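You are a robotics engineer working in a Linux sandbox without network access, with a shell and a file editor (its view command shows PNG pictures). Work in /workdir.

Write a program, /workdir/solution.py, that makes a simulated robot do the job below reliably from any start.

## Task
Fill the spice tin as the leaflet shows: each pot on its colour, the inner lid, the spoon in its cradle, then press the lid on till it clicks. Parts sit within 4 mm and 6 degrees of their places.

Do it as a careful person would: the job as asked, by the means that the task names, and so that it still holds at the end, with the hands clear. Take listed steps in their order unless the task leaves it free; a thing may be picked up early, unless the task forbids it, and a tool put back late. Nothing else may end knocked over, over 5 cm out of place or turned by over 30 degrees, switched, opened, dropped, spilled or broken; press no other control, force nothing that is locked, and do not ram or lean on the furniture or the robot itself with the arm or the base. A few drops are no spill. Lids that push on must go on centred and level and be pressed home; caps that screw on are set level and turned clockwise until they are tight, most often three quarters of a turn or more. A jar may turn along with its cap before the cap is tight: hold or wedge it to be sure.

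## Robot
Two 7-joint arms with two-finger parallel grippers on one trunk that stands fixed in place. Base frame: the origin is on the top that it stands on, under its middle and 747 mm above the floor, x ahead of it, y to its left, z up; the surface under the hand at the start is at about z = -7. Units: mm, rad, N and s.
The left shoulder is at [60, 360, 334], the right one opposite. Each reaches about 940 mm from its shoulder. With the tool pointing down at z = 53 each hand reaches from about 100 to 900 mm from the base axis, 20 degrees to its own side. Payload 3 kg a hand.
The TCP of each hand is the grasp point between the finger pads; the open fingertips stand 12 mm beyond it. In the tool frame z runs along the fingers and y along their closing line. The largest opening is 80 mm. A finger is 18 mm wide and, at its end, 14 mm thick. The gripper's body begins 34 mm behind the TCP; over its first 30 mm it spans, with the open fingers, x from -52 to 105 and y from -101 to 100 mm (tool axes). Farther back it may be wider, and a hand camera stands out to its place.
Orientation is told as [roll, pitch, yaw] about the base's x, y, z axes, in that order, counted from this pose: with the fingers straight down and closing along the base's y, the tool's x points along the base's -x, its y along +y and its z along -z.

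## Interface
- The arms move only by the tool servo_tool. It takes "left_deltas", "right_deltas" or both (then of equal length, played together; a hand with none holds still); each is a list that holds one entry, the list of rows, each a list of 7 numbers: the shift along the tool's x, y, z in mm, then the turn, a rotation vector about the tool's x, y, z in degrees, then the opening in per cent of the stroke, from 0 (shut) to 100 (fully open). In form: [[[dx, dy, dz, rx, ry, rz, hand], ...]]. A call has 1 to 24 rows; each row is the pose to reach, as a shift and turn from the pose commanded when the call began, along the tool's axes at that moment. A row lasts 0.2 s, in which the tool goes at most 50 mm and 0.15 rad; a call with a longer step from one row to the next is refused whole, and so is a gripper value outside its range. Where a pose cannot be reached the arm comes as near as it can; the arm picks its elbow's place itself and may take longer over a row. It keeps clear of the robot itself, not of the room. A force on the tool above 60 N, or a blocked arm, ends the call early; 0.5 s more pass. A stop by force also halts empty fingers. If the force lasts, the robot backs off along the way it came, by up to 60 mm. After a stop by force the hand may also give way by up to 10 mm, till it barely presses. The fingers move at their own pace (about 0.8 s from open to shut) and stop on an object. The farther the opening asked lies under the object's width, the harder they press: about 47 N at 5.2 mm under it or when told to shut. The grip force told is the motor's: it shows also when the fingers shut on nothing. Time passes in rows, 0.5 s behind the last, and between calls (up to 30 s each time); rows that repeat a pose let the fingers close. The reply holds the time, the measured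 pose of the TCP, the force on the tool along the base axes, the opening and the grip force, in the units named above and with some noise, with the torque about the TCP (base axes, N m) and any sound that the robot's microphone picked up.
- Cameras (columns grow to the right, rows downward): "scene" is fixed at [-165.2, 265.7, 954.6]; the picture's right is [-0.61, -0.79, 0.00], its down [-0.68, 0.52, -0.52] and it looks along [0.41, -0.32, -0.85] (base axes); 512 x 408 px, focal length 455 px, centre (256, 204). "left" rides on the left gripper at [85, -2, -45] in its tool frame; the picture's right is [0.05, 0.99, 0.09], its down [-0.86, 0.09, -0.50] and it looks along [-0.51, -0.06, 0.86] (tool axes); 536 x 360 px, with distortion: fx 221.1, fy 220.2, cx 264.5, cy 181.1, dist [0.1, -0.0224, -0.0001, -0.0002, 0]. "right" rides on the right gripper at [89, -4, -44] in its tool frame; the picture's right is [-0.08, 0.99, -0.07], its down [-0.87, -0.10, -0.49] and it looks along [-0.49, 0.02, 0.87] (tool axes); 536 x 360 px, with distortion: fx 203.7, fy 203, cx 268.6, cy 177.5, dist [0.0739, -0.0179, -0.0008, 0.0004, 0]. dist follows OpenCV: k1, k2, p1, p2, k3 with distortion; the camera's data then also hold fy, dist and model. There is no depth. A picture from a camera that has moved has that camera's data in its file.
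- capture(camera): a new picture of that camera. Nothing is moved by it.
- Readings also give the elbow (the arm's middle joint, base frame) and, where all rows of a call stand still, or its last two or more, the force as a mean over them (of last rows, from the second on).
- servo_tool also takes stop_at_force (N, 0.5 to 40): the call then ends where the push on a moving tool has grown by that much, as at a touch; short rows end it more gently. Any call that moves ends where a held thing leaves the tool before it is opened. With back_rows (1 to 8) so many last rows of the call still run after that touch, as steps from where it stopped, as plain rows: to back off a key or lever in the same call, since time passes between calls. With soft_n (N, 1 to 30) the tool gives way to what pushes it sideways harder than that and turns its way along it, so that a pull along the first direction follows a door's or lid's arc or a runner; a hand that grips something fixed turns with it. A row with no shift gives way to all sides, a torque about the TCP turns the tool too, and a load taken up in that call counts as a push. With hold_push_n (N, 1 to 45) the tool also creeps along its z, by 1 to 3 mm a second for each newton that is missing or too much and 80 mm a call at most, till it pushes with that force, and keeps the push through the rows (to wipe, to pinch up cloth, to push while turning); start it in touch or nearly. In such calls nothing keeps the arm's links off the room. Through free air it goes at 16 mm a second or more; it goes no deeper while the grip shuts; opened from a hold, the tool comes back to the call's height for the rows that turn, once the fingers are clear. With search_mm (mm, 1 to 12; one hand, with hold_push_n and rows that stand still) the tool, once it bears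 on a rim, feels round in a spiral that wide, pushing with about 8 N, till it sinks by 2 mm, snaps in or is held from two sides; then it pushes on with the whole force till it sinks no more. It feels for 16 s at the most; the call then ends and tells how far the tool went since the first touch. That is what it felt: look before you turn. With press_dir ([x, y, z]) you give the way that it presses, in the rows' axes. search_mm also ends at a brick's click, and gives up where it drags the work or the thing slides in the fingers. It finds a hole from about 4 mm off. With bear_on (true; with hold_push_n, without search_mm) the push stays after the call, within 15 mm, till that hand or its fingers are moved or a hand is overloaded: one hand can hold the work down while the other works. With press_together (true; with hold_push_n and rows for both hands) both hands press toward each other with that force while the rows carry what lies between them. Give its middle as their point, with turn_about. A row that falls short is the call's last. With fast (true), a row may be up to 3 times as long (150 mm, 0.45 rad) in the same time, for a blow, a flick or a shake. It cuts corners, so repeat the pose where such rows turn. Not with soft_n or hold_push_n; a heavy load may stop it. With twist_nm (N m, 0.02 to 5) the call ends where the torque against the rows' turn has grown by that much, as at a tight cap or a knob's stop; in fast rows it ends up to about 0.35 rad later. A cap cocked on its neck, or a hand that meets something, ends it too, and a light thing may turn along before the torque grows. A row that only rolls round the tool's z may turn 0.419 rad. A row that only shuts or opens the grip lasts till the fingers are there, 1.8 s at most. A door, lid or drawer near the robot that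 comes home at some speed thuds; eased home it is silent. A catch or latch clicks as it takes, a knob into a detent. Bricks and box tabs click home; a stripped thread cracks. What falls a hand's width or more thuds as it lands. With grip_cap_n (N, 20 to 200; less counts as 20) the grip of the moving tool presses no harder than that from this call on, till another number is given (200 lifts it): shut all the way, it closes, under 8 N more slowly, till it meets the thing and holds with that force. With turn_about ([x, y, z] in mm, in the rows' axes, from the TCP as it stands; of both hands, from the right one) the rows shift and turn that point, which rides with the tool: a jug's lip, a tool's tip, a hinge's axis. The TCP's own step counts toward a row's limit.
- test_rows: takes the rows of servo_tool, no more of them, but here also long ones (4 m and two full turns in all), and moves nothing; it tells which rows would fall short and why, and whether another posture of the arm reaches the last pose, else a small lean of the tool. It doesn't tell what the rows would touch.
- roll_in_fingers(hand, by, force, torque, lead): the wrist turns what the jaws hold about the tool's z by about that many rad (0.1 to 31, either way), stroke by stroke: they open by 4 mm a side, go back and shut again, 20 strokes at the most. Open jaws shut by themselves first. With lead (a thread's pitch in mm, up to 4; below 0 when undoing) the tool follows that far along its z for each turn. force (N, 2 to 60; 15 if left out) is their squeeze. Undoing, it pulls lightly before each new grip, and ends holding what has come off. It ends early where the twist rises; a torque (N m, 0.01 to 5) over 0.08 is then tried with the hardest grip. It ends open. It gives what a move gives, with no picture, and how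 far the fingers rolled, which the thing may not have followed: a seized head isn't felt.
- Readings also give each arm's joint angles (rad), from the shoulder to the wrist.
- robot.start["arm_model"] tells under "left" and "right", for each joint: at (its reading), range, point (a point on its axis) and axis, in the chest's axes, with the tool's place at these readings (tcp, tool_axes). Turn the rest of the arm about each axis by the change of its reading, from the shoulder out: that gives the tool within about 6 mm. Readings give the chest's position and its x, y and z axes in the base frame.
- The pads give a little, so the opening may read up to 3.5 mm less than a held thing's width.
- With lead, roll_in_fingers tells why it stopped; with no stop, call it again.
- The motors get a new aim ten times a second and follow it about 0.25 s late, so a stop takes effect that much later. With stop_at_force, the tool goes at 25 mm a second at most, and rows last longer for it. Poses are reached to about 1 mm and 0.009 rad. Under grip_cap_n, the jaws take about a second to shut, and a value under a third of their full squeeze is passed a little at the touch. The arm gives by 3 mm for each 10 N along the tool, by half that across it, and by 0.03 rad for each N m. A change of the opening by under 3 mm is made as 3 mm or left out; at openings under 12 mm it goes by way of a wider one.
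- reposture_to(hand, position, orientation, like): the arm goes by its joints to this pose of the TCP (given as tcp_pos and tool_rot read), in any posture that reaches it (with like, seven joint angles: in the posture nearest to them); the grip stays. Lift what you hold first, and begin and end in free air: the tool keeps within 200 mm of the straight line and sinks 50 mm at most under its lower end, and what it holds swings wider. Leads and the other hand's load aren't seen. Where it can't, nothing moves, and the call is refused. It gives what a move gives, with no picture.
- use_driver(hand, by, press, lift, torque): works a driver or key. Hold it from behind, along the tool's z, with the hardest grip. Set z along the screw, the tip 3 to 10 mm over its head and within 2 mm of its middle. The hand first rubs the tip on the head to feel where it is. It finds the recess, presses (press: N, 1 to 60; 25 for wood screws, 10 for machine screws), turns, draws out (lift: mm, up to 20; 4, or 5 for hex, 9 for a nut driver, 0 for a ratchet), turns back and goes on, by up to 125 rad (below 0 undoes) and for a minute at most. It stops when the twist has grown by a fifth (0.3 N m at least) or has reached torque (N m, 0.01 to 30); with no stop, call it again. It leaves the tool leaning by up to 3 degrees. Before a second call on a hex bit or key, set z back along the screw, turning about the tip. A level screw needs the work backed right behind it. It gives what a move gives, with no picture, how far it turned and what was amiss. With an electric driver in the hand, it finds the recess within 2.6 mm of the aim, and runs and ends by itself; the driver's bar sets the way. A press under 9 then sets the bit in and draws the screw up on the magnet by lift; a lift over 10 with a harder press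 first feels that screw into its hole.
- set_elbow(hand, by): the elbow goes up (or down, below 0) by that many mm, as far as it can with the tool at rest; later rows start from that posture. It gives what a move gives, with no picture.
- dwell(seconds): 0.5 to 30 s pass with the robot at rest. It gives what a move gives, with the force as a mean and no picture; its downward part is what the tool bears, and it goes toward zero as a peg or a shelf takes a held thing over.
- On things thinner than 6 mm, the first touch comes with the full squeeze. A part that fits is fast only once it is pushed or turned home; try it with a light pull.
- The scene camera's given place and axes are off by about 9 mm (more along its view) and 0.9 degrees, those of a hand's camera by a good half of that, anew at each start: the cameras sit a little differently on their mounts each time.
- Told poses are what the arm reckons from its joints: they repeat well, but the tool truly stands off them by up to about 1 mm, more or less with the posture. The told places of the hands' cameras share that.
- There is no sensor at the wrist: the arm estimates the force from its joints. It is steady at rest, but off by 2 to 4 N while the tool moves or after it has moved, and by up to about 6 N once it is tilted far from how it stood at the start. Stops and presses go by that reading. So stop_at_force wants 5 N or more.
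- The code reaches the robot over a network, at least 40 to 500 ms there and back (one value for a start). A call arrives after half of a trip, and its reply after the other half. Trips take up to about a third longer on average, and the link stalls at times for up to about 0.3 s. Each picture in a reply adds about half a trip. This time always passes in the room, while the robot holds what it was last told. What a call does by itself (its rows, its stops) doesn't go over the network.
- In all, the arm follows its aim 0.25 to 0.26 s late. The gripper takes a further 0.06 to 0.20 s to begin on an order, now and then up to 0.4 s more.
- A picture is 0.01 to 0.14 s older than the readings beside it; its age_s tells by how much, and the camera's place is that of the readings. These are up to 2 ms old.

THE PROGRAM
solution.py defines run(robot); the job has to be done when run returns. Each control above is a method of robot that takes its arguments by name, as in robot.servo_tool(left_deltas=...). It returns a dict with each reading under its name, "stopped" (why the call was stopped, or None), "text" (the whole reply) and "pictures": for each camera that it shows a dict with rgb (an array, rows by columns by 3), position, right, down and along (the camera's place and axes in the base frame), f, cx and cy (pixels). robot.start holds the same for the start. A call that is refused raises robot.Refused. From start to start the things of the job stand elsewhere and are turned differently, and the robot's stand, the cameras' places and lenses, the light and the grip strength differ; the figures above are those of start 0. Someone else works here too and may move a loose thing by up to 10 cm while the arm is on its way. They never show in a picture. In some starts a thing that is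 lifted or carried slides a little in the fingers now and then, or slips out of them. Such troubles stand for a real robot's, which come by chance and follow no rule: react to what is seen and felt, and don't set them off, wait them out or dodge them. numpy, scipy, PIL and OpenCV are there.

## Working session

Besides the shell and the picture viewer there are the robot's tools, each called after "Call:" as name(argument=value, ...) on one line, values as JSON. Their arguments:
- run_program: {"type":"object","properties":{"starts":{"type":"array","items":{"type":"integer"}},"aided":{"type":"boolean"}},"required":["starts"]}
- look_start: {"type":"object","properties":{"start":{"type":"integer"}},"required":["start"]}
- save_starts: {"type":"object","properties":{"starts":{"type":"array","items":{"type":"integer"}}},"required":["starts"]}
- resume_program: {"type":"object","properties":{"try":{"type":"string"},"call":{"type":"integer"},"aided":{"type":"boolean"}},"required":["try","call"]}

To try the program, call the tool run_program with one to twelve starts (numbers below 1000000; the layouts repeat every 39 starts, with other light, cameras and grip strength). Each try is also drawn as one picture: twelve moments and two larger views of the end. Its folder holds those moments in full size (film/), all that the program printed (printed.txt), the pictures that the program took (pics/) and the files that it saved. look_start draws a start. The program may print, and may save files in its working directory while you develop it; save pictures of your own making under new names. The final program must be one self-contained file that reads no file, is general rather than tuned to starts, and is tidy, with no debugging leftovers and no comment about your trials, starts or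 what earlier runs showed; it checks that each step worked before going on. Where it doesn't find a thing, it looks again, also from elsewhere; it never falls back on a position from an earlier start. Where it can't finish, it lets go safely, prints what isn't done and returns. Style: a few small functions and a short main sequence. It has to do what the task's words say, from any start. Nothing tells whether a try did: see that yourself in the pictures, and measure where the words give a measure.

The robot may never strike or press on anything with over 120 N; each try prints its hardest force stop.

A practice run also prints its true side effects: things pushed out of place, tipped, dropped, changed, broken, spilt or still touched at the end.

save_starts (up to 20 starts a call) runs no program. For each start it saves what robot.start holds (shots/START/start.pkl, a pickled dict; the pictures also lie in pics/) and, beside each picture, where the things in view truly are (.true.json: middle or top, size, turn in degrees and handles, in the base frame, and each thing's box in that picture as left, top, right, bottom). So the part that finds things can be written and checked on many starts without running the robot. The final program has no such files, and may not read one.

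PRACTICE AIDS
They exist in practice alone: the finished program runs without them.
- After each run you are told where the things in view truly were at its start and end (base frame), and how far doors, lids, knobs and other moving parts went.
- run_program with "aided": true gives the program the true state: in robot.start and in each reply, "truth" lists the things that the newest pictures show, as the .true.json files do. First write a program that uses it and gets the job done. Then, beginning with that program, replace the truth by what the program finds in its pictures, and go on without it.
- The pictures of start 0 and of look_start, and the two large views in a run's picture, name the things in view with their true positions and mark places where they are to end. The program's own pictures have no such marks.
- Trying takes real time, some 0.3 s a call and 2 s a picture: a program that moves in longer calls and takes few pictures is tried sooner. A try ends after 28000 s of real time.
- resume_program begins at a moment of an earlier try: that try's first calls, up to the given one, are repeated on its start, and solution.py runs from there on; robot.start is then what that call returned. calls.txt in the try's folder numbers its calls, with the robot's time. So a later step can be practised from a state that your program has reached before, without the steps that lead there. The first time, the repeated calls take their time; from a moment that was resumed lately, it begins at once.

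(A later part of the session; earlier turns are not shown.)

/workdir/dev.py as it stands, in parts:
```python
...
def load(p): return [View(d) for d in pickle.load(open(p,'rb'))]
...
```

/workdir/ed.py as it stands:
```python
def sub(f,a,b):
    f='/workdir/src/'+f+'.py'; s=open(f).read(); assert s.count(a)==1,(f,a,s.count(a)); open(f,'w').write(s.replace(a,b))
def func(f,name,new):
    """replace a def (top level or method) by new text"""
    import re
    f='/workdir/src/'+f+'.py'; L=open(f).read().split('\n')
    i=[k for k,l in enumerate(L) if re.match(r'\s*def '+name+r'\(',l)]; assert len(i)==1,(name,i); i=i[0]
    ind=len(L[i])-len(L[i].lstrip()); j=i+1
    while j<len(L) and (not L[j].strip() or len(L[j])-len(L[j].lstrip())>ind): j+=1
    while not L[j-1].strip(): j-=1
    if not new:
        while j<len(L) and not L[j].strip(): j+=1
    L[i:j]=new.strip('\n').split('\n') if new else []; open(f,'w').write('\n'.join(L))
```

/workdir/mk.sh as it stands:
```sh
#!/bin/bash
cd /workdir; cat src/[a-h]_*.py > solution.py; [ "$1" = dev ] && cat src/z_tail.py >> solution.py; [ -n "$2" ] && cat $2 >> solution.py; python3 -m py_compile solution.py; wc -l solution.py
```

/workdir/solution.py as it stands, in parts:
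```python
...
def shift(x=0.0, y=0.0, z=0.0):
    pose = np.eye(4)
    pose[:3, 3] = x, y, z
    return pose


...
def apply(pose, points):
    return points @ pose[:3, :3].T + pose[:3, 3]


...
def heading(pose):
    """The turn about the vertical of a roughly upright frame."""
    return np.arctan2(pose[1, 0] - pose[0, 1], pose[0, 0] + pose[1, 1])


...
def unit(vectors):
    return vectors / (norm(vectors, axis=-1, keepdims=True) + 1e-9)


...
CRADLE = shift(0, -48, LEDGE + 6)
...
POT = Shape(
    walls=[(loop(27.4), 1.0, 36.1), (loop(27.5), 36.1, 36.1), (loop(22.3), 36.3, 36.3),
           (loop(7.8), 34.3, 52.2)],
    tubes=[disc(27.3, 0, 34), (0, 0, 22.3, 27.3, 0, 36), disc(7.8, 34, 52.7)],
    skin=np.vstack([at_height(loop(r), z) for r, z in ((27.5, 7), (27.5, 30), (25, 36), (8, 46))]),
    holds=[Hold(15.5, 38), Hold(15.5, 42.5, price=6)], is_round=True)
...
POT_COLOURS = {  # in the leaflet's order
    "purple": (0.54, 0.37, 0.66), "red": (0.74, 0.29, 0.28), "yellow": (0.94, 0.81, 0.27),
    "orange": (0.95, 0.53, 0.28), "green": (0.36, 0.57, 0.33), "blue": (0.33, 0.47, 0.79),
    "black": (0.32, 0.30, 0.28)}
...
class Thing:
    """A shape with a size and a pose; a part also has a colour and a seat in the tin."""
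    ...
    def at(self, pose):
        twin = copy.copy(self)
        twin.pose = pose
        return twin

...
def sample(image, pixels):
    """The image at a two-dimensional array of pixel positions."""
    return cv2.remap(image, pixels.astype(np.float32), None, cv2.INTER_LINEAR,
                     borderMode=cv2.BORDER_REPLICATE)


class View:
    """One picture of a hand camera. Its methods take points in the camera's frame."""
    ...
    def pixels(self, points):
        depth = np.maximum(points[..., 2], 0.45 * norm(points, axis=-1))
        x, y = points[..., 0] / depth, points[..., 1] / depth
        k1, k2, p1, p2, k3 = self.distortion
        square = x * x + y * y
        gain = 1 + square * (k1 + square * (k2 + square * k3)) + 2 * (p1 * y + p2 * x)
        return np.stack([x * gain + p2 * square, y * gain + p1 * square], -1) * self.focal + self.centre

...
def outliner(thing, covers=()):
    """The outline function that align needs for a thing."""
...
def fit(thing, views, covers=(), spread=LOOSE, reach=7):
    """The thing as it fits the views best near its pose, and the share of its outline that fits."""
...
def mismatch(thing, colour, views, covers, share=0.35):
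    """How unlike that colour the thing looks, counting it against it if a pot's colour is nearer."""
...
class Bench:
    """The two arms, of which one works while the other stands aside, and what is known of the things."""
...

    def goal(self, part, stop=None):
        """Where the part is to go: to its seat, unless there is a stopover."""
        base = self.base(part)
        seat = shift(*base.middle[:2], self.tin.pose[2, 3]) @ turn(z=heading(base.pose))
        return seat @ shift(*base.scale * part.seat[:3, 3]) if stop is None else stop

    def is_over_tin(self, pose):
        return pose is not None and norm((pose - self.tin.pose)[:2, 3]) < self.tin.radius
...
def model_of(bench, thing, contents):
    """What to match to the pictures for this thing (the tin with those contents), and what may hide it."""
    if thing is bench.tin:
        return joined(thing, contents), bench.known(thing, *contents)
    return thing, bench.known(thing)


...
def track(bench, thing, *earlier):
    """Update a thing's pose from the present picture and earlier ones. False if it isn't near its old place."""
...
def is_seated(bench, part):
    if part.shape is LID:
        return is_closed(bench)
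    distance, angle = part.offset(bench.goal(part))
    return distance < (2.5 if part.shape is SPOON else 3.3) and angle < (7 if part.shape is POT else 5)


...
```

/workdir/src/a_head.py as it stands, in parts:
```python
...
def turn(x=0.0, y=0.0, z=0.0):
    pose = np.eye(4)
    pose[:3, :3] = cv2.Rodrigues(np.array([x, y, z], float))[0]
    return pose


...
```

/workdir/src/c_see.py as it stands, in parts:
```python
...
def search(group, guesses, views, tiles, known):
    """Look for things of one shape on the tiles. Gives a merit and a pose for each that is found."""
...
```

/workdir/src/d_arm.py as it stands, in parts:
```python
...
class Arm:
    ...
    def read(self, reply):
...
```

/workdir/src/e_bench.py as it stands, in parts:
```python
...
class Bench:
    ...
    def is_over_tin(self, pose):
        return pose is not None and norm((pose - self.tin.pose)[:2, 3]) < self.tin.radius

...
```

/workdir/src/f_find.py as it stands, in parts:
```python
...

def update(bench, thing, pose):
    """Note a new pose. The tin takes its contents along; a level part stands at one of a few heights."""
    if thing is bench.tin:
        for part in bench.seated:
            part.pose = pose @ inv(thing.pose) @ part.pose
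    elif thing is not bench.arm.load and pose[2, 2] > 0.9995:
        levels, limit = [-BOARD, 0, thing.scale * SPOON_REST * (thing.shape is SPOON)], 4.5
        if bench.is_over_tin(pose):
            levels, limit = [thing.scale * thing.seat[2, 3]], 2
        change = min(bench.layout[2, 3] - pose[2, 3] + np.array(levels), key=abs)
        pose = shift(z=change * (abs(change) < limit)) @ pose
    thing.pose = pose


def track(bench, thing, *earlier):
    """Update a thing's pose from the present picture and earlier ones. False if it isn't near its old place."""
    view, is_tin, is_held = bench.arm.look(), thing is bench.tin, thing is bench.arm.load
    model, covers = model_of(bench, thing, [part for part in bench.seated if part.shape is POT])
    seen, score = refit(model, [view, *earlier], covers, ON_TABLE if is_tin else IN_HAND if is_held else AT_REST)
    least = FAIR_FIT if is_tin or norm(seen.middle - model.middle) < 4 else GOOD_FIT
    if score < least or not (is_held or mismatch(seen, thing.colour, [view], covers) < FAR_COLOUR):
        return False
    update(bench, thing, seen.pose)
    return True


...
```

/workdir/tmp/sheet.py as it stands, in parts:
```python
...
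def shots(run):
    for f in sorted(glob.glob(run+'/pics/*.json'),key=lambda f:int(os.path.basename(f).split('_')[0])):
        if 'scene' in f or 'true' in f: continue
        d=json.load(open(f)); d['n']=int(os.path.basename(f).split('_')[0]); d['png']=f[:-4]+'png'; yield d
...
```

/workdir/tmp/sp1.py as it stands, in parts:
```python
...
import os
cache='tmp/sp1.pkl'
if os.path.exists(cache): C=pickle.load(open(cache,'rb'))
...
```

View /workdir/tmp/sheet_052.png

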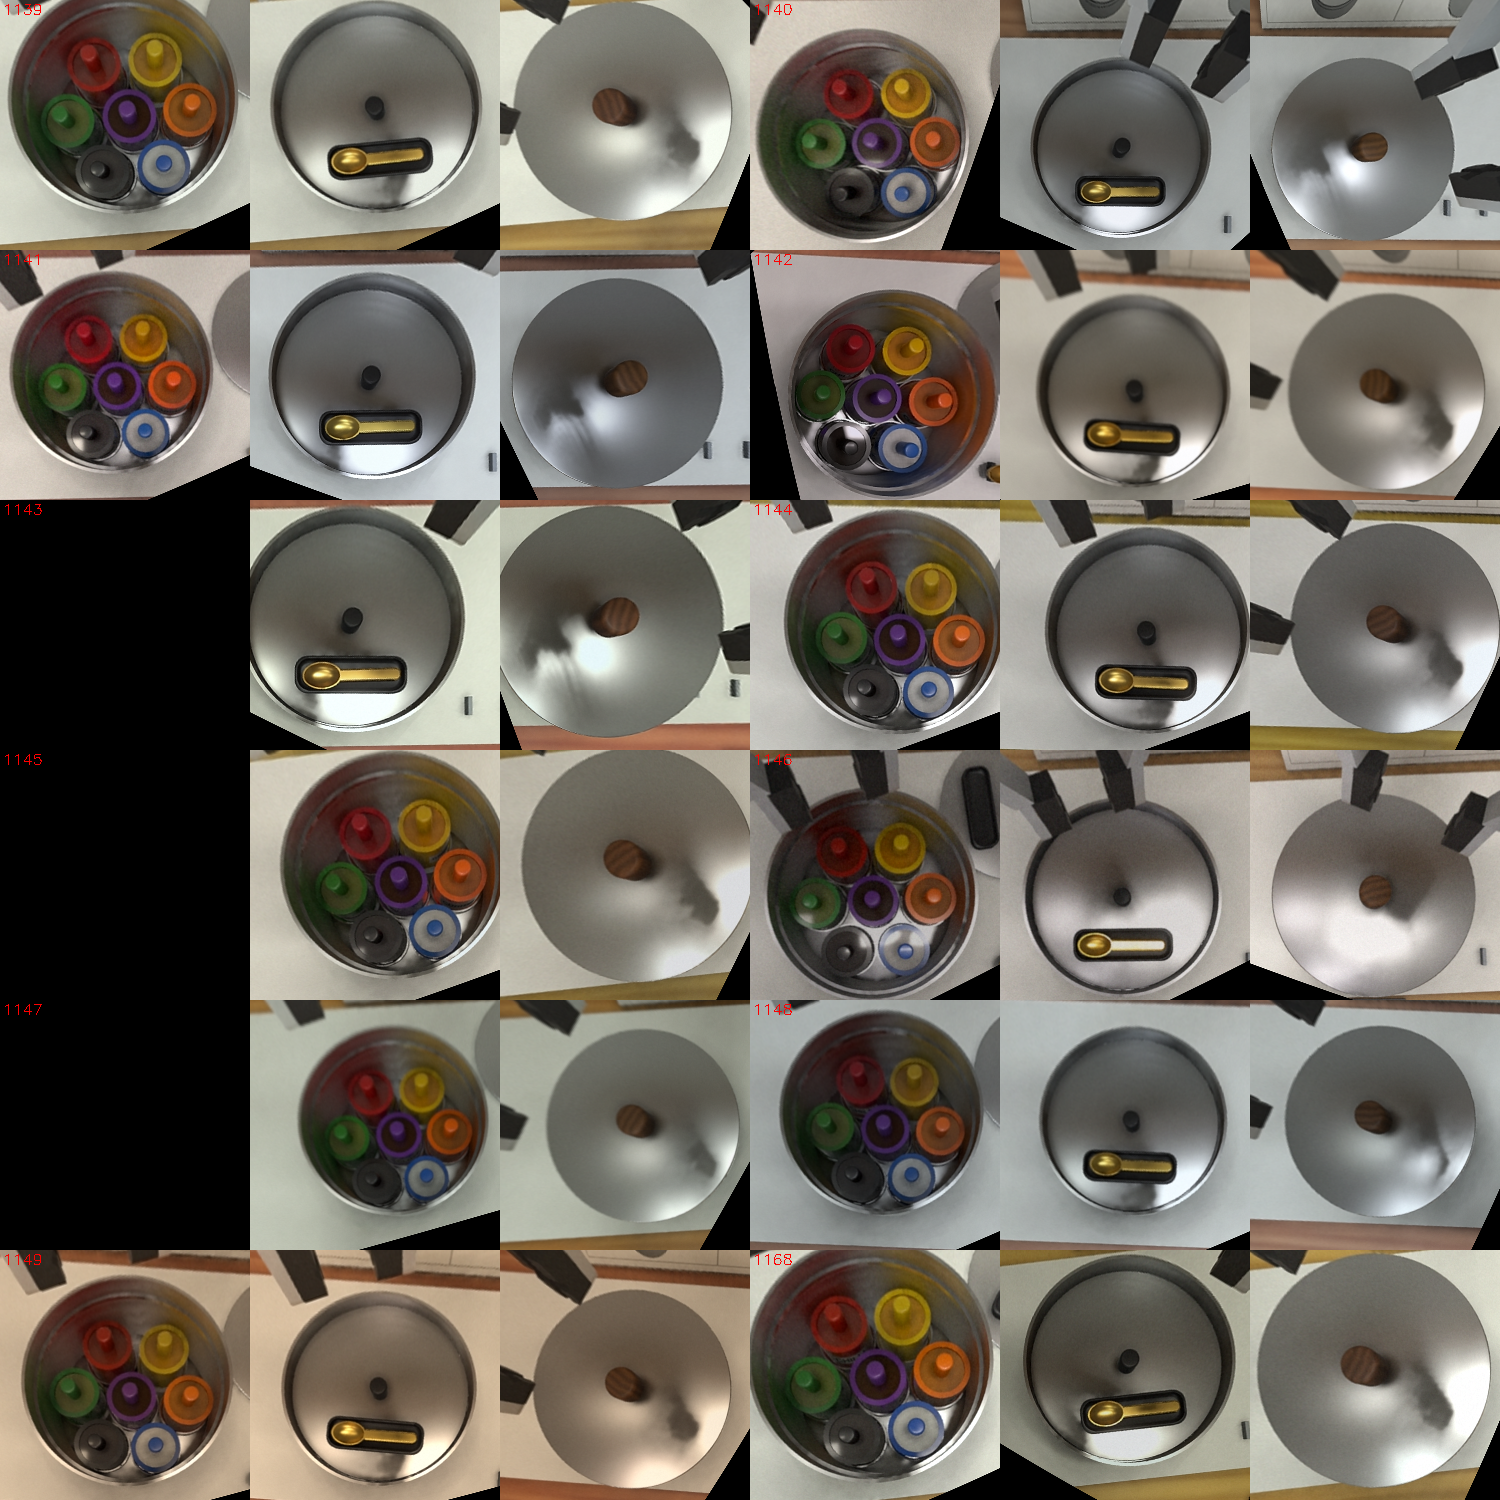

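View /workdir/tmp/strip.png

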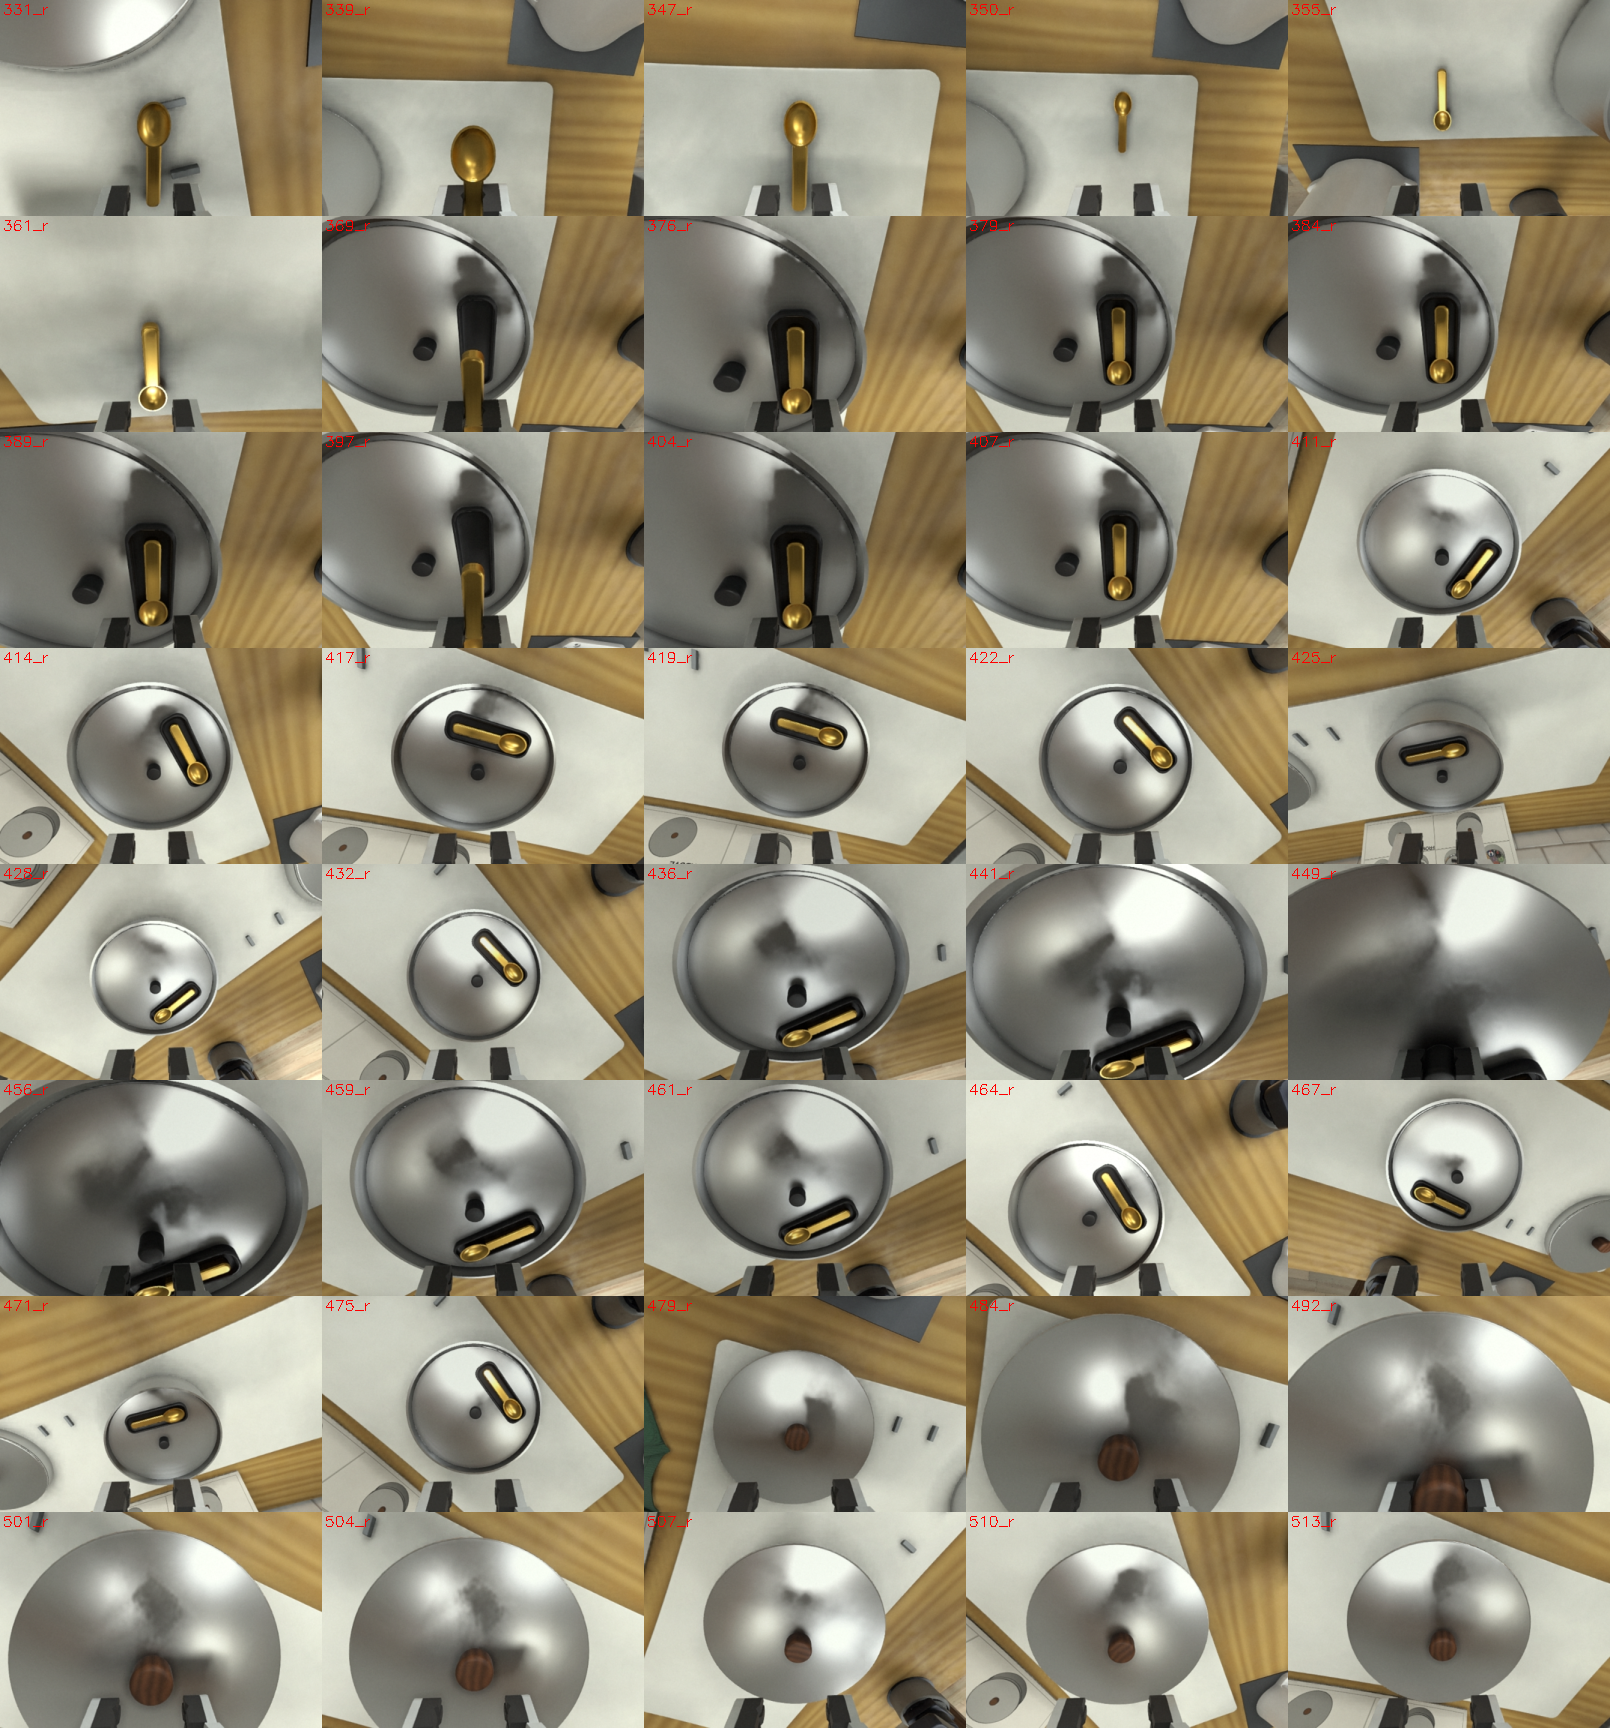

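```bash
cd /workdir && python3 - <<'E'
import glob,re,numpy as np
for f in sorted(glob.glob('runs/0[345]*/log.txt')):
    a=[];b=[];ph=0
    for l in open(f):
        if 'PUT spoon' in l: ph=1
        m=re.search(r'(track|SEEK) #(\d+) (ok|True).* tin c.*dyaw (\S+)',l)
        if m: (b if ph else a).append(float(m[4]))
    if a and b and (np.abs(a).max()>1.6 or np.abs(b).max()>1.6): print(f[5:-8],'open max %.1f last %.1f'%(np.abs(a).max(),a[-1]),b)
    elif a and b: print('.',end='')
E
./mk.sh dev
```

```text
..................................1428 solution.py
```

Call:
run_program(starts=[1139], aided=true)

```text
start 1139: the program ran to its end; ended at 545 s after 394 calls; force stops 0; side effects: none; picture: runs/053_start1139/film.png
truly, at the start (base frame, mm): yellow spice pot middle [347.0, 386.0, 26.0], turned 133.0 degrees; red spice pot middle [202.0, 188.0, 38.0], turned 103.0 degrees; green spice pot middle [231.0, 304.0, 38.0], turned 108.0 degrees; black spice pot middle [465.0, 164.0, 38.0], turned 169.0 degrees; blue spice pot middle [385.0, 221.0, 38.0], turned 85.0 degrees; orange spice pot middle [493.0, 44.0, 38.0], turned -21.0 degrees; purple spice pot middle [311.0, 165.0, 38.0], turned 44.0 degrees; flat inner lid middle [467.0, -196.0, 20.0], turned 61.0 degrees; spice tin lid middle [335.0, -388.0, 33.0], turned -128.0 degrees; leaflet middle [660.0, -63.0, 132.0], turned -86.0 degrees; steel spice tin middle [338.0, -8.0, 49.0], turned -85.0 degrees; white prep board middle [373.0, -84.0, 8.0], turned -85.0 degrees
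truly, at the end (base frame, mm): black spice pot middle [279.0, 20.0, 42.0], turned -172.0 degrees; orange spice pot middle [343.0, -74.0, 42.0], turned 39.0 degrees; purple spice pot middle [338.0, -9.0, 42.0], turned 44.0 degrees; flat inner lid middle [338.0, -8.0, 82.0], turned -85.0 degrees; brass spice spoon middle [287.0, -12.0, 83.0], turned -87.0 degrees; spice tin lid middle [338.0, -8.0, 99.0], turned -122.0 degrees; steel spice tin middle [338.0, -8.0, 49.0], turned -85.0 degrees; white prep board middle [373.0, -84.0, 8.0], turned -85.0 degrees; leaflet middle [660.0, -63.0, 132.0], turned -86.0 degrees; white spoon middle [480.0, 917.0, 9.0], turned -72.0 degrees; wooden tasting tray middle [490.0, 928.0, 9.0], turned -87.0 degrees
Done: the tin is filled and its lid has clicked home.
```

```bash
cd /workdir && ./mk.sh && grep -E "tin c" runs/053_start1139/log.txt | tail -8 | cut -c1-140; cat runs/052_start1139/pics/379_right.json; cat > tmp/r1.py <<'E'
import pickle,json,sys,cv2,numpy as np
sys.path.insert(0,'.')
import solution as S
np.set_printoptions(precision=1,suppress=True)
class R: start=pickle.load(open('shots/0/start.pkl','rb'))
sh=pickle.load(open('runs/053_start1139/shots.pkl','rb'))
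c=[s for s in sh if 'inner lid' in s['seated'] and s['side']=='right'][0]
b=S.Bench(R); sc=c['scale']; T=c['things']; a=b.arm=b.arms[1]; a.camera_fix=c['fix']; a.white=c['white']
def told(p):
    t=np.eye(4); t[:3]=np.column_stack([p[k] for k in("right","down","along","position")]); return t
mount=S.inv(c['tool'])@told(c)
b.tin=S.Thing('tin',S.TIN,sc,T['tin']); b.layout=c['layout']
b.parts=[S.Thing(n+' pot',S.POT,sc,T[n+' pot'],col,S.shift(z=S.FLOOR)) for n,col in S.POT_COLOURS.items()]
b.parts+=[S.Thing('inner lid',S.INNER_LID,sc,T['inner lid'],S.CHARCOAL,S.shift(z=S.LEDGE)),S.Thing('spoon',S.SPOON,sc,T['spoon'],S.BRASS,S.CRADLE),S.Thing('lid',S.LID,sc,T['lid'],None,S.shift(z=S.LID_SEAT))]
b.seated=b.parts[:8]
def V(n):
    p=json.load(open('runs/052_start1139/pics/%03d_right.json'%n)); p['rgb']=cv2.imread('runs/052_start1139/pics/%03d_right.png'%n)[...,::-1]
    a.pose=told(p)@S.inv(mount); a.opening=20; a.view=S.View(a,p); return a.view
il=b.parts[7]
for t,ns in ((b.tin,[369]),(il,[369]),(b.tin,[376,379]),(b.tin,[397]),(il,[397]),(b.tin,[404,407]),(il,[411,414,417]),(b.tin,[428]),(b.tin,[432]),(il,[436]),(b.tin,[471])):
    vs=[V(n) for n in ns]
    m,cov=S.model_of(b,t,b.parts[:7]); pts,_=S.outliner(m,cov)(vs[-1],S.inv(vs[-1].pose)@m.frame)
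    ok=S.track(b,t,*vs[:-1]); print(t.name,ns,ok,t.middle,'yaw %.1f'%np.degrees(S.heading(t.pose)),len(pts),(np.hypot(pts[:,0],pts[:,1])<92).sum())
E
python3 tmp/r1.py
```

```text
1361 solution.py
 320.6   track #47 ok sc0.80 mm0.25 tin c[338.6  -7.9  48.5] yaw-85.0 tilt0.0 ERR [ 0.6  0.1 -0.5] dyaw -0.0 ttilt 0 (0.8s)
 343.1   track #50 ok sc0.83 mm0.25 tin c[338.4  -7.9  48.5] yaw-85.0 tilt0.0 ERR [ 0.4  0.1 -0.5] dyaw -0.0 ttilt 0 (0.5s)
 355.0   track #52 ok sc0.79 mm0.25 tin c[338.5  -7.8  48.5] yaw-85.0 tilt0.0 ERR [ 0.5  0.2 -0.5] dyaw -0.0 ttilt 0 (0.9s)
 368.3   track #56 ok sc0.71 mm0.25 tin c[338.5  -7.9  48.5] yaw-85.0 tilt0.0 ERR [ 0.5  0.1 -0.5] dyaw -0.0 ttilt 0 (0.6s)
 403.0   track #61 ok sc0.89 mm0.25 tin c[338.6  -8.   48.5] yaw-84.9 tilt0.0 ERR [ 0.6 -0.  -0.5] dyaw 0.1 ttilt 0 (0.7s)
 472.8   track #69 ok sc0.82 mm0.25 tin c[338.7  -8.   48.5] yaw-84.7 tilt0.0 ERR [ 0.7 -0.  -0.5] dyaw 0.3 ttilt 0 (0.4s)
 484.2   track #71 ok sc0.84 mm0.25 tin c[338.5  -7.9  48.5] yaw-84.6 tilt0.0 ERR [ 0.5  0.1 -0.5] dyaw 0.4 ttilt 0 (0.8s)
 496.6   track #75 ok sc0.88 mm0.25 tin c[338.5  -8.   48.5] yaw-84.7 tilt0.0 ERR [ 0.5  0.  -0.5] dyaw 0.3 ttilt 0 (0.4s)
{"position": [292.4, -103.8, 204.2], "right": [-0.9932, -0.1051, 0.0518], "down": [-0.0653, 0.8635, 0.5003], "along": [-0.0973, 0.4934, -0.8644], "f": 259.8, "cx": 277.0, "cy": 185.0, "fy": 260.5, "dist": [0.0347, 0.0102, -0.0012, -0.0002, 0], "model": "radial", "age_s": 0.031}tin [369] True [338.6  -7.9  48.5] yaw -84.7 124 0
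inner lid [369] True [338.8  -5.6  81.6] yaw -84.5 162 87
tin [376, 379] True [338.8  -8.1  48.5] yaw -86.7 130 0
tin [397] True [338.6  -8.1  48.5] yaw -86.8 128 0
inner lid [397] True [339.   -5.6  81.6] yaw -84.5 144 87
tin [404, 407] True [338.7  -8.   48.5] yaw -88.1 133 1
inner lid [411, 414, 417] True [338.9  -6.2  81.6] yaw -84.5 160 87
tin [428] True [338.6  -8.1  48.5] yaw -88.2 207 0
tin [432] True [338.4  -7.9  48.5] yaw -88.0 207 0
inner lid [436] True [338.1  -6.7  81.6] yaw -83.8 157 87
tin [471] True [338.7  -8.   48.5] yaw -88.1 178 0
```

```bash
cd /workdir && cat > tmp/e94.py <<'E'
from ed import *
sub('f_find','''def update(bench, thing, pose):
    """Note a new pose. The tin takes its contents along; a level part stands at one of a few heights."""
    if thing is bench.tin:
''','''def update(bench, thing, pose, covers=()):
    """Note a new pose. The tin takes its contents along; a level part stands at one of a few heights."""
    if thing is bench.tin:
        if any(cover.is_wide and bench.is_over_tin(cover.pose) for cover in covers):
            pose = pose @ turn(z=heading(inv(pose) @ thing.pose))  # the round rim alone shows no turn
''')
sub('f_find','update(bench, thing, seen.pose)','update(bench, thing, seen.pose, covers)')
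sub('f_find','''        update(bench, thing, pose)
    return merit''','''        update(bench, thing, pose, covers)
    return merit''')
E
PYTHONPATH=. python3 tmp/e94.py && ./mk.sh && python3 tmp/r1.py
cat > tmp/marg.py <<'E'
import glob,pickle,re,sys,numpy as np
np.set_printoptions(precision=1,suppress=True,linewidth=200)
out=[]
for f in sorted(sum((glob.glob('runs/%s*/shots.pkl'%a) for a in sys.argv[1:]),[])):
    sh=pickle.load(open(f,'rb')); T={}
    if 'Done' not in open(f[:-9]+'printed.txt').read(): continue
    for s in sh:
        for t in s['truth'] or []: T[t['name']]=t
    if not T: continue
    t,i,s=T['steel spice tin'],T['flat inner lid'],T['brass spice spoon']; sc=sh[-1]['scale']
    def rel(a,b):
        y=np.radians(a['yaw']); return np.array([[np.cos(y),np.sin(y)],[-np.sin(y),np.cos(y)]])@(np.array(b['centre'])-a['centre'])[:2]
    est=[]; cur=''
    for l in open(f[:-9]+'log.txt'):
        if 'PUT' in l or ' ok ' in l[:12]: cur=l
        m=re.search(r'seated\? \w+ \[([^]]*)\]',l)
        if m and 'inner' in cur:
            v=np.array(m[1].split(),float)
            if v[0]<20: est.append(v[1])
    out.append((i['yaw']-t['yaw'],s['yaw']-t['yaw'],np.linalg.norm(rel(t,s)-(0,-48*sc)),np.linalg.norm(rel(i,s)-(0,-48*sc)),est[0] if est else -1))
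O=np.array(out); print(len(O))
for k,n in enumerate(['inner yaw','spoon yaw','spoon vs tin','spoon vs inner','est inner angle']): print(n,np.sort(np.abs(O[:,k]))[::-1][:14],'median',np.median(np.abs(O[:,k])).round(1))
E
python3 tmp/marg.py 029 03 04 05
```

```text
1363 solution.py
tin [369] True [338.6  -7.9  48.5] yaw -84.9 124 0
inner lid [369] True [338.8  -5.6  81.6] yaw -84.5 162 87
tin [376, 379] True [338.8  -8.1  48.5] yaw -84.9 128 0
tin [397] True [338.6  -8.   48.5] yaw -84.9 126 0
inner lid [397] True [339.   -5.6  81.6] yaw -84.5 145 87
tin [404, 407] True [338.7  -8.   48.5] yaw -84.9 131 0
inner lid [411, 414, 417] True [338.9  -6.2  81.6] yaw -84.5 160 87
tin [428] True [338.6  -8.2  48.5] yaw -84.9 207 0
tin [432] True [338.4  -7.9  48.5] yaw -84.9 207 0
inner lid [436] True [338.1  -6.7  81.6] yaw -83.8 157 87
tin [471] True [338.7  -8.   48.5] yaw -84.9 178 0
47
inner yaw [3. 2. 2. 2. 2. 1. 1. 1. 1. 1. 1. 1. 1. 1.] median 0.0
spoon yaw [3. 2. 2. 2. 2. 2. 2. 1. 1. 1. 1. 1. 1. 1.] median 1.0
spoon vs tin [4.2 3.9 3.3 3.1 2.9 2.6 2.6 2.1 2.  2.  2.  1.9 1.9 1.8] median 1.3
spoon vs inner [3.2 2.9 2.4 2.1 1.8 1.8 1.7 1.6 1.6 1.6 1.5 1.4 1.4 1.3] median 1.0
est inner angle [1.4 1.3 1.3 1.1 1.1 1.1 1.  1.  1.  0.9 0.8 0.7 0.7 0.7] median 0.4
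```

```bash
cd /workdir && cat > tmp/marg2.py <<'E'
import glob,pickle,re,sys,numpy as np
np.set_printoptions(precision=1,suppress=True,linewidth=200)
def rel(a,b):
    y=np.radians(a['yaw']); return np.array([[np.cos(y),np.sin(y)],[-np.sin(y),np.cos(y)]])@(np.array(b['centre'])-a['centre'])[:2]
A=[]
for f in sorted(sum((glob.glob('runs/%s*/shots.pkl'%a) for a in sys.argv[1:]),[])):
    sh=pickle.load(open(f,'rb')); T={}; H=[]
    if 'Done' not in open(f[:-9]+'printed.txt').read(): continue
    sc=sh[-1]['scale']
    for k,s in enumerate(sh):
        for t in s['truth'] or []: T[t['name']]=t
        if len({'steel spice tin','flat inner lid','brass spice spoon'}&set(T))<3: continue
        t,i,sp=T['steel spice tin'],T['flat inner lid'],T['brass spice spoon']
        if np.linalg.norm(rel(t,i))<5 and i['centre'][2]-t['centre'][2]<40:
            d=rel(t,sp)-(0,-48*sc); ins=np.linalg.norm(d)<12 and sp['centre'][2]-t['centre'][2]<42
            x='il%s %+d'%(rel(t,i).round().astype(int),i['yaw']-t['yaw'])+(' sp%s %+d'%(d,sp['yaw']-t['yaw']) if ins else '')
            if not H or H[-1][1]!=x: H.append((k,x))
    if not T: continue
    A.append(np.r_[rel(i,sp)-(0,-48*sc),d])
    if np.linalg.norm(d)>2.05: print(f[5:-10],' | '.join('#%d %s'%h for h in H))
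print(np.mean(A,0),np.std(A,0))
E
python3 tmp/marg2.py 029 03 04 05; cat start0/pics/000_scene.true.json 2>/dev/null | head -c 1500; ls start0/pics
```

```text
029_start33 #59 il[0 2] +0 | #64 il[0 2] +0 sp[1.  2.4] +0 | #73 il[1 2] +0 sp[2.  2.4] +0
030_start134 #71 il[0 0] -1 | #76 il[0 2] -2 sp[-0.6  4.9] +1 | #83 il[0 2] -2 | #86 il[0 2] -2 sp[-4.5  1.7] -3 | #97 il[0 2] -3 | #98 il[0 2] -3 sp[-3.5  1.8] -3
030_start143 #84 il[0 0] -1 | #89 il[1 0] -1 | #90 il[1 1] -1 sp[-2.   0.3] -1 | #99 il[0 1] -1 sp[-3.   0.4] -1 | #100 il[0 1] -1 sp[-3.9  1.5] -1
032_start175 #59 il[1 0] +1 | #64 il[2 0] +1 sp[ 2.1 -0.4] +0
032_start181 #59 il[1 1] +0 | #64 il[1 1] +0 sp[2.5 1.5] -1
041_start1064 #59 il[0 1] -1 | #64 il[0 1] -1 sp[-0.6  2.5] -1
044_start1037 #79 il[-1  0] -1 | #84 il[-2  0] -1 sp[-2.6 -0.1] -1
044_start1048 #74 il[1 0] +0 | #94 il[1 0] +0 sp[1.6 1.9] +0 | #103 il[1 0] +0 sp[1.6 2.9] +0
[-0.2  0.2 -0.2  0.4] [0.9 0.8 1.3 1.1]
000_left.json
000_left.png
000_right.json
000_right.png
000_scene.json
000_scene.png
```

View /workdir/start0/pics/000_scene.png

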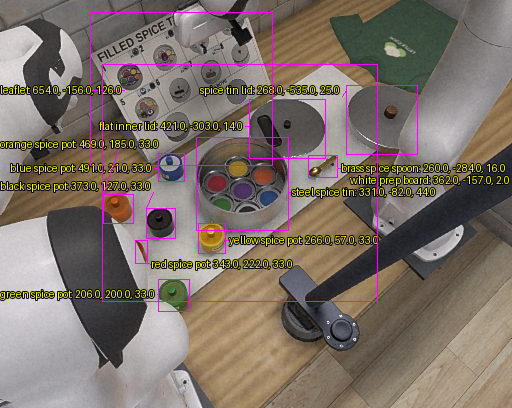

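```bash
cd /workdir && python3 - <<'E'
import glob,re,numpy as np
np.set_printoptions(precision=1,suppress=True,linewidth=200)
P=[];Q=[];L=[]
for f in sorted(glob.glob('runs/029*/log.txt')+glob.glob('runs/0[345]*/log.txt')):
    ph=0;t=i=None
    for l in open(f):
        if 'PUT spoon' in l: ph=1
        if 'PUT lid' in l: ph=2
        m=re.search(r'track( held)? #(\d+) ok sc(\S+) mm\S+ (.*?) c\[([^]]*)\].*ERR \[([^]]*)\]',l)
        if not m or not ph: continue
        e=np.array(m[6].split(),float)[:2]; z=float(m[5].split()[2])
        if m[4]=='tin': t=e; L.append((np.linalg.norm(e),float(m[3]),f[5:-8],m[2]))
        if ph==2: continue
        if m[4]=='inner lid': i=e
        if m[4]=='spoon' and t is not None and i is not None:
            if m[1]: P.append((t,i,e))
            elif z>60: Q.append((t,i,e))
for n,X in (('held',P),('placed',Q)):
    X=np.array(X); t,i,s=X[:,0],X[:,1],X[:,2]; print(n,len(X))
    for k,v in (('tin',t),('il',i),('s',s),('tin-s',t-s),('il-s',i-s),('mid-s',(t+i)/2-s)):
        d=np.linalg.norm(v,axis=1); print('  ',k,'rms %.2f'%np.sqrt((d**2).mean()),np.sort(d)[::-1][:8])
print([(round(a,1),b,c,d) for a,b,c,d in sorted(L)[::-1][:8]],len(L))
E
grep -A60 "PUT spoon" runs/030_start143/log.txt | grep -v servo | cut -c1-130 | tail -22
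```

```text
held 51
   tin rms 0.88 [4.  1.6 1.5 1.3 1.3 1.1 1.  1. ]
   il rms 0.87 [2.  1.7 1.7 1.5 1.3 1.3 1.1 1.1]
   s rms 1.25 [3.5 3.3 2.1 2.  1.7 1.6 1.5 1.5]
   tin-s rms 1.30 [4.  3.5 2.1 1.7 1.7 1.6 1.6 1.5]
   il-s rms 1.11 [3.1 2.8 1.9 1.7 1.7 1.6 1.6 1.4]
   mid-s rms 1.12 [3.3 2.3 2.  1.7 1.7 1.6 1.6 1.5]
placed 109
   tin rms 0.77 [4.  1.6 1.5 1.4 1.4 1.3 1.3 1.3]
   il rms 0.83 [2.  1.7 1.7 1.7 1.7 1.7 1.5 1.3]
   s rms 0.97 [3.2 2.  2.  1.9 1.9 1.9 1.8 1.6]
   tin-s rms 1.13 [3.7 3.4 2.7 2.3 2.  1.9 1.8 1.7]
   il-s rms 1.06 [3.5 3.2 2.9 2.  1.9 1.8 1.6 1.5]
   mid-s rms 1.00 [3.2 3.1 2.7 2.  1.6 1.5 1.5 1.5]
[(np.float64(6.4), 0.57, '041_start1064', '76'), (np.float64(6.1), 0.47, '051_start1012', '67'), (np.float64(4.0), 0.44, '050_start1129', '83'), (np.float64(3.2), 0.44, '044_start1048', '82'), (np.float64(2.1), 0.64, '041_start1048', '180'), (np.float64(1.8), 0.7, '030_start107', '70'), (np.float64(1.6), 0.45, '051_start1012', '78'), (np.float64(1.6), 0.48, '030_start107', '77')] 188
 731.7   track held #89 ok sc0.54 mm-1.00 spoon c[260.9 -73.5 140.4] yaw-85.4 tilt0.6 ERR [-0.1 -0.5  2.4] dyaw -0.4 ttilt 4 (0.0s
 739.5   lower ok dz 4.3 (0.0s)
 745.7   track #91 ok sc0.84 mm0.19 spoon c[261.1 -71.8  78.4] yaw-85.1 tilt0.0 ERR [ 0.1  0.2 -0.6] dyaw -0.1 ttilt 0 (0.1s)
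 745.7   seated? True [1.5 0.3] (0.0s)
 745.7   track #91 ok sc0.75 mm0.25 tin c[308.5 -69.1  45.2] yaw-84.0 tilt0.0 ERR [-0.5 -0.1  0.2] dyaw -0.0 ttilt 0 (0.7s)
 745.7   seated? True [1.5 0.2] (0.0s)
 759.7   track #94 ok sc0.67 mm0.08 inner lid c[310.  -70.3  77.6] yaw-85.1 tilt0.0 ERR [-0.  -0.3 -0.4] dyaw -0.1 ttilt 0 (0.2s)
 759.7   seated? True [1.9 1.1] (0.0s)
 759.7 ok inner lid
 759.7   seated? True [1.9 1.1] (0.0s)
 759.7   seated? True [1.9 1.1] (0.0s)
 759.7   track #94 ok sc0.70 mm0.08 spoon c[261.9 -71.9  78.4] yaw-84.1 tilt0.0 ERR [ 0.9  0.1 -0.6] dyaw 0.9 ttilt 0 (0.1s)
 759.7   seated? True [2.5 1.1] (0.0s)
 759.7 ok spoon
 759.7   seated? True [2.5 1.1] (0.0s)
 759.7   seated? True [2.5 1.1] (0.0s)
 759.7 PUT lid
 759.7   seated? False [477.7   3.4] (0.0s)
 759.7   move right (0.1s)
 764.9      repos l [509.6 601.7 320. ] rot [-0. -0. 28.] F [ 0.7 -0.4 -0.4] w 31.8 q [ 0.6 -0.2 -1.1  2.2 -0.2  1.   0.1] 
 767.9      repos r [321.3 -54.  320. ] rot [-0.  0. 50.] F [-0.4  0.   0.4] w 26.2 q [ 0.9 -0.4  0.   2.5  0.   1.   0. ] 
 770.2   track #95 ok sc0.73 mm0.25 tin c[308.8 -69.6  45.2] yaw-84.0 tilt0.0 ERR [-0.2 -0.6  0.2] dyaw 0.0 ttilt 0 (0.4s)
```

```bash
cd /workdir && python3 - <<'E'
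import glob,re,numpy as np
A=[]
for f in sorted(glob.glob('runs/029*/log.txt')+glob.glob('runs/0[345]*/log.txt')):
    ph=0
    for l in open(f):
        if 'PUT inner' in l: ph=1
        if 'PUT lid' in l: ph=0
        m=re.search(r'seated\? True \[([^]]*)\]',l)
        if m and ph: A.append(float(m[1].split()[1]))
print(len(A),np.sort(A)[::-1][:30])
E
cat > tmp/e95.py <<'E'
from ed import *
func('e_bench','goal','''
    def goal(self, part, stop=None):
        """Where the part is to go: to a stopover, or to its seat, with the play between its base and the tin halved."""
        base, tin = self.base(part), self.tin
        seat = shift(*(base.middle + tin.middle)[:2] / 2, tin.pose[2, 3]) @ turn(z=heading(base.pose + tin.pose))
        return seat @ shift(*tin.scale * part.seat[:3, 3]) if stop is None else stop
''')
sub('g_job','(7 if part.shape is POT else 5)','(7 if part.shape is POT else 4)')
E
PYTHONPATH=. python3 tmp/e95.py && ./mk.sh && awk 'length>120' solution.py
cat > tmp/chk.py <<'E'
"""measure inner lid and spoon in the last pictures that show them, against the layout's true turn"""
import pickle,json,sys,glob,re,os,cv2,numpy as np
sys.path.insert(0,'.')
import importlib.util as U
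sp=U.spec_from_file_location('S','tmp/solution_052.py'); S=U.module_from_spec(sp); sp.loader.exec_module(S)
np.set_printoptions(precision=1,suppress=True)
class R: start=pickle.load(open('shots/0/start.pkl','rb'))
C=pickle.load(open('tmp/sp1.pkl','rb'))
def told(p):
    t=np.eye(4); t[:3]=np.column_stack([p[k] for k in("right","down","along","position")]); return t
num=lambda f:int(os.path.basename(f).split('_')[0])
tiles=[]
for run in sorted(sum((glob.glob('runs/%s*'%a) for a in sys.argv[1:]),[])):
    c=C[int(run.split('start')[1])%39]; sc=c['scale']; b=S.Bench(R); views=[]
    mounts={a.side:S.inv(a.pose)@told(R.start['pictures'][a.side]) for a in b.arms}
    tin=S.Thing('tin',S.TIN,sc,c['layout'])
    il=S.Thing('il',S.INNER_LID,sc,c['layout']@S.shift(z=sc*S.LEDGE)); spn=S.Thing('s',S.SPOON,sc,c['layout']@S.shift(*sc*S.CRADLE[:3,3]))
    good=[]; pots=None
    for f in sorted((f for f in glob.glob(run+'/pics/*.json') if 'scene' not in f),key=num)[::-1]:
        p=json.load(open(f)); a=b.arms['right' in f]; d=tin.middle-p['position']
        if S.unit(d)@p['along']<0.97 or S.norm(d)>330: continue
        p['rgb']=cv2.imread(f[:-4]+'png')[...,::-1]; a.pose=told(p)@S.inv(mounts[a.side]); a.opening=22; v=S.View(a,p); v.n=num(f); v.raw=p['rgb']
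        if len(good)<4 and S.mismatch(spn,S.BRASS,[v],[],0.25)<0.4 and S.fit(il,[v],[tin],S.LOOSE,10)[1]>0.4: good.append(v)
        pur=S.Thing('p',S.POT,sc,c['layout']@S.shift(z=4))
        if good and S.mismatch(pur,S.POT_COLOURS['purple'],[v],[])<0.5: pots=v; break
    t2,s0=S.fit(tin,good,[il],(5,5,3,0,0,0),8); i2,s1=S.fit(il.at(t2.pose@S.shift(z=sc*S.LEDGE)),good,[t2],(3,3,2,0,0,0.2),8)
    s2,s3=S.fit(spn.at(i2.pose@S.shift(0,-48*sc,6*sc)),good,[],(3,3,2,0,0,0.1),5)
    rel=lambda a:(S.inv(a.pose)@s2.pose)[:2,3]-(0,-48*sc)
    yaw=lambda a:np.degrees(S.heading(S.inv(tin.pose)@a.pose))
    print(run[5:],[v.n for v in good],'fit %.2f %.2f %.2f'%(s0,s1,s3),'| inner %+.1f deg %.1f mm | spoon %+.1f deg, %.1f mm (tin) %.1f mm (cradle) dz %.1f'%(yaw(i2),S.norm((i2.pose-t2.pose)[:2,3]),yaw(s2),S.norm(rel(t2)),S.norm(rel(i2)),(s2.pose-i2.pose)[2,3]-6*sc))
    ims=[]
    for v,z in ((pots,40),(good[0],70)):
        g=np.linspace(-115,115,200); P=np.dstack([*np.meshgrid(g,-g),np.full((200,200),z)])
        ims.append(S.sample(np.ascontiguousarray(v.raw),v.pixels(S.apply(S.inv(v.pose)@tin.frame,P)))[...,::-1] if v else np.zeros((200,200,3),np.uint8))
    im=np.hstack(ims).copy(); cv2.putText(im,run.split('start')[1],(2,14),0,0.5,(0,0,255),1); tiles.append(im)
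tiles+=[0*tiles[0]]*(-len(tiles)%3)
cv2.imwrite('tmp/chk.png',np.vstack([np.hstack(tiles[k:k+3]) for k in range(0,len(tiles),3)]))
E
python3 tmp/chk.py 046 047 048 049 052
```

```text
463 [3.6 3.5 3.2 3.2 3.2 2.6 2.4 2.4 2.3 2.2 2.2 2.2 2.1 2.1 2.1 2.1 2.1 2.1
 2.  2.  2.  2.  2.  2.  2.  2.  2.  1.9 1.9 1.9]
1363 solution.py
046_start1100 [] fit 0.00 0.00 0.00 | inner -0.0 deg 0.0 mm | spoon -0.0 deg, 0.0 mm (tin) 0.0 mm (cradle) dz -0.0Traceback (most recent call last):
  File "/workdir/tmp/chk.py", line 32, in <module>
    for v,z in ((pots,40),(good[0],70)):
                           ~~~~^^^
IndexError: list index out of range
```

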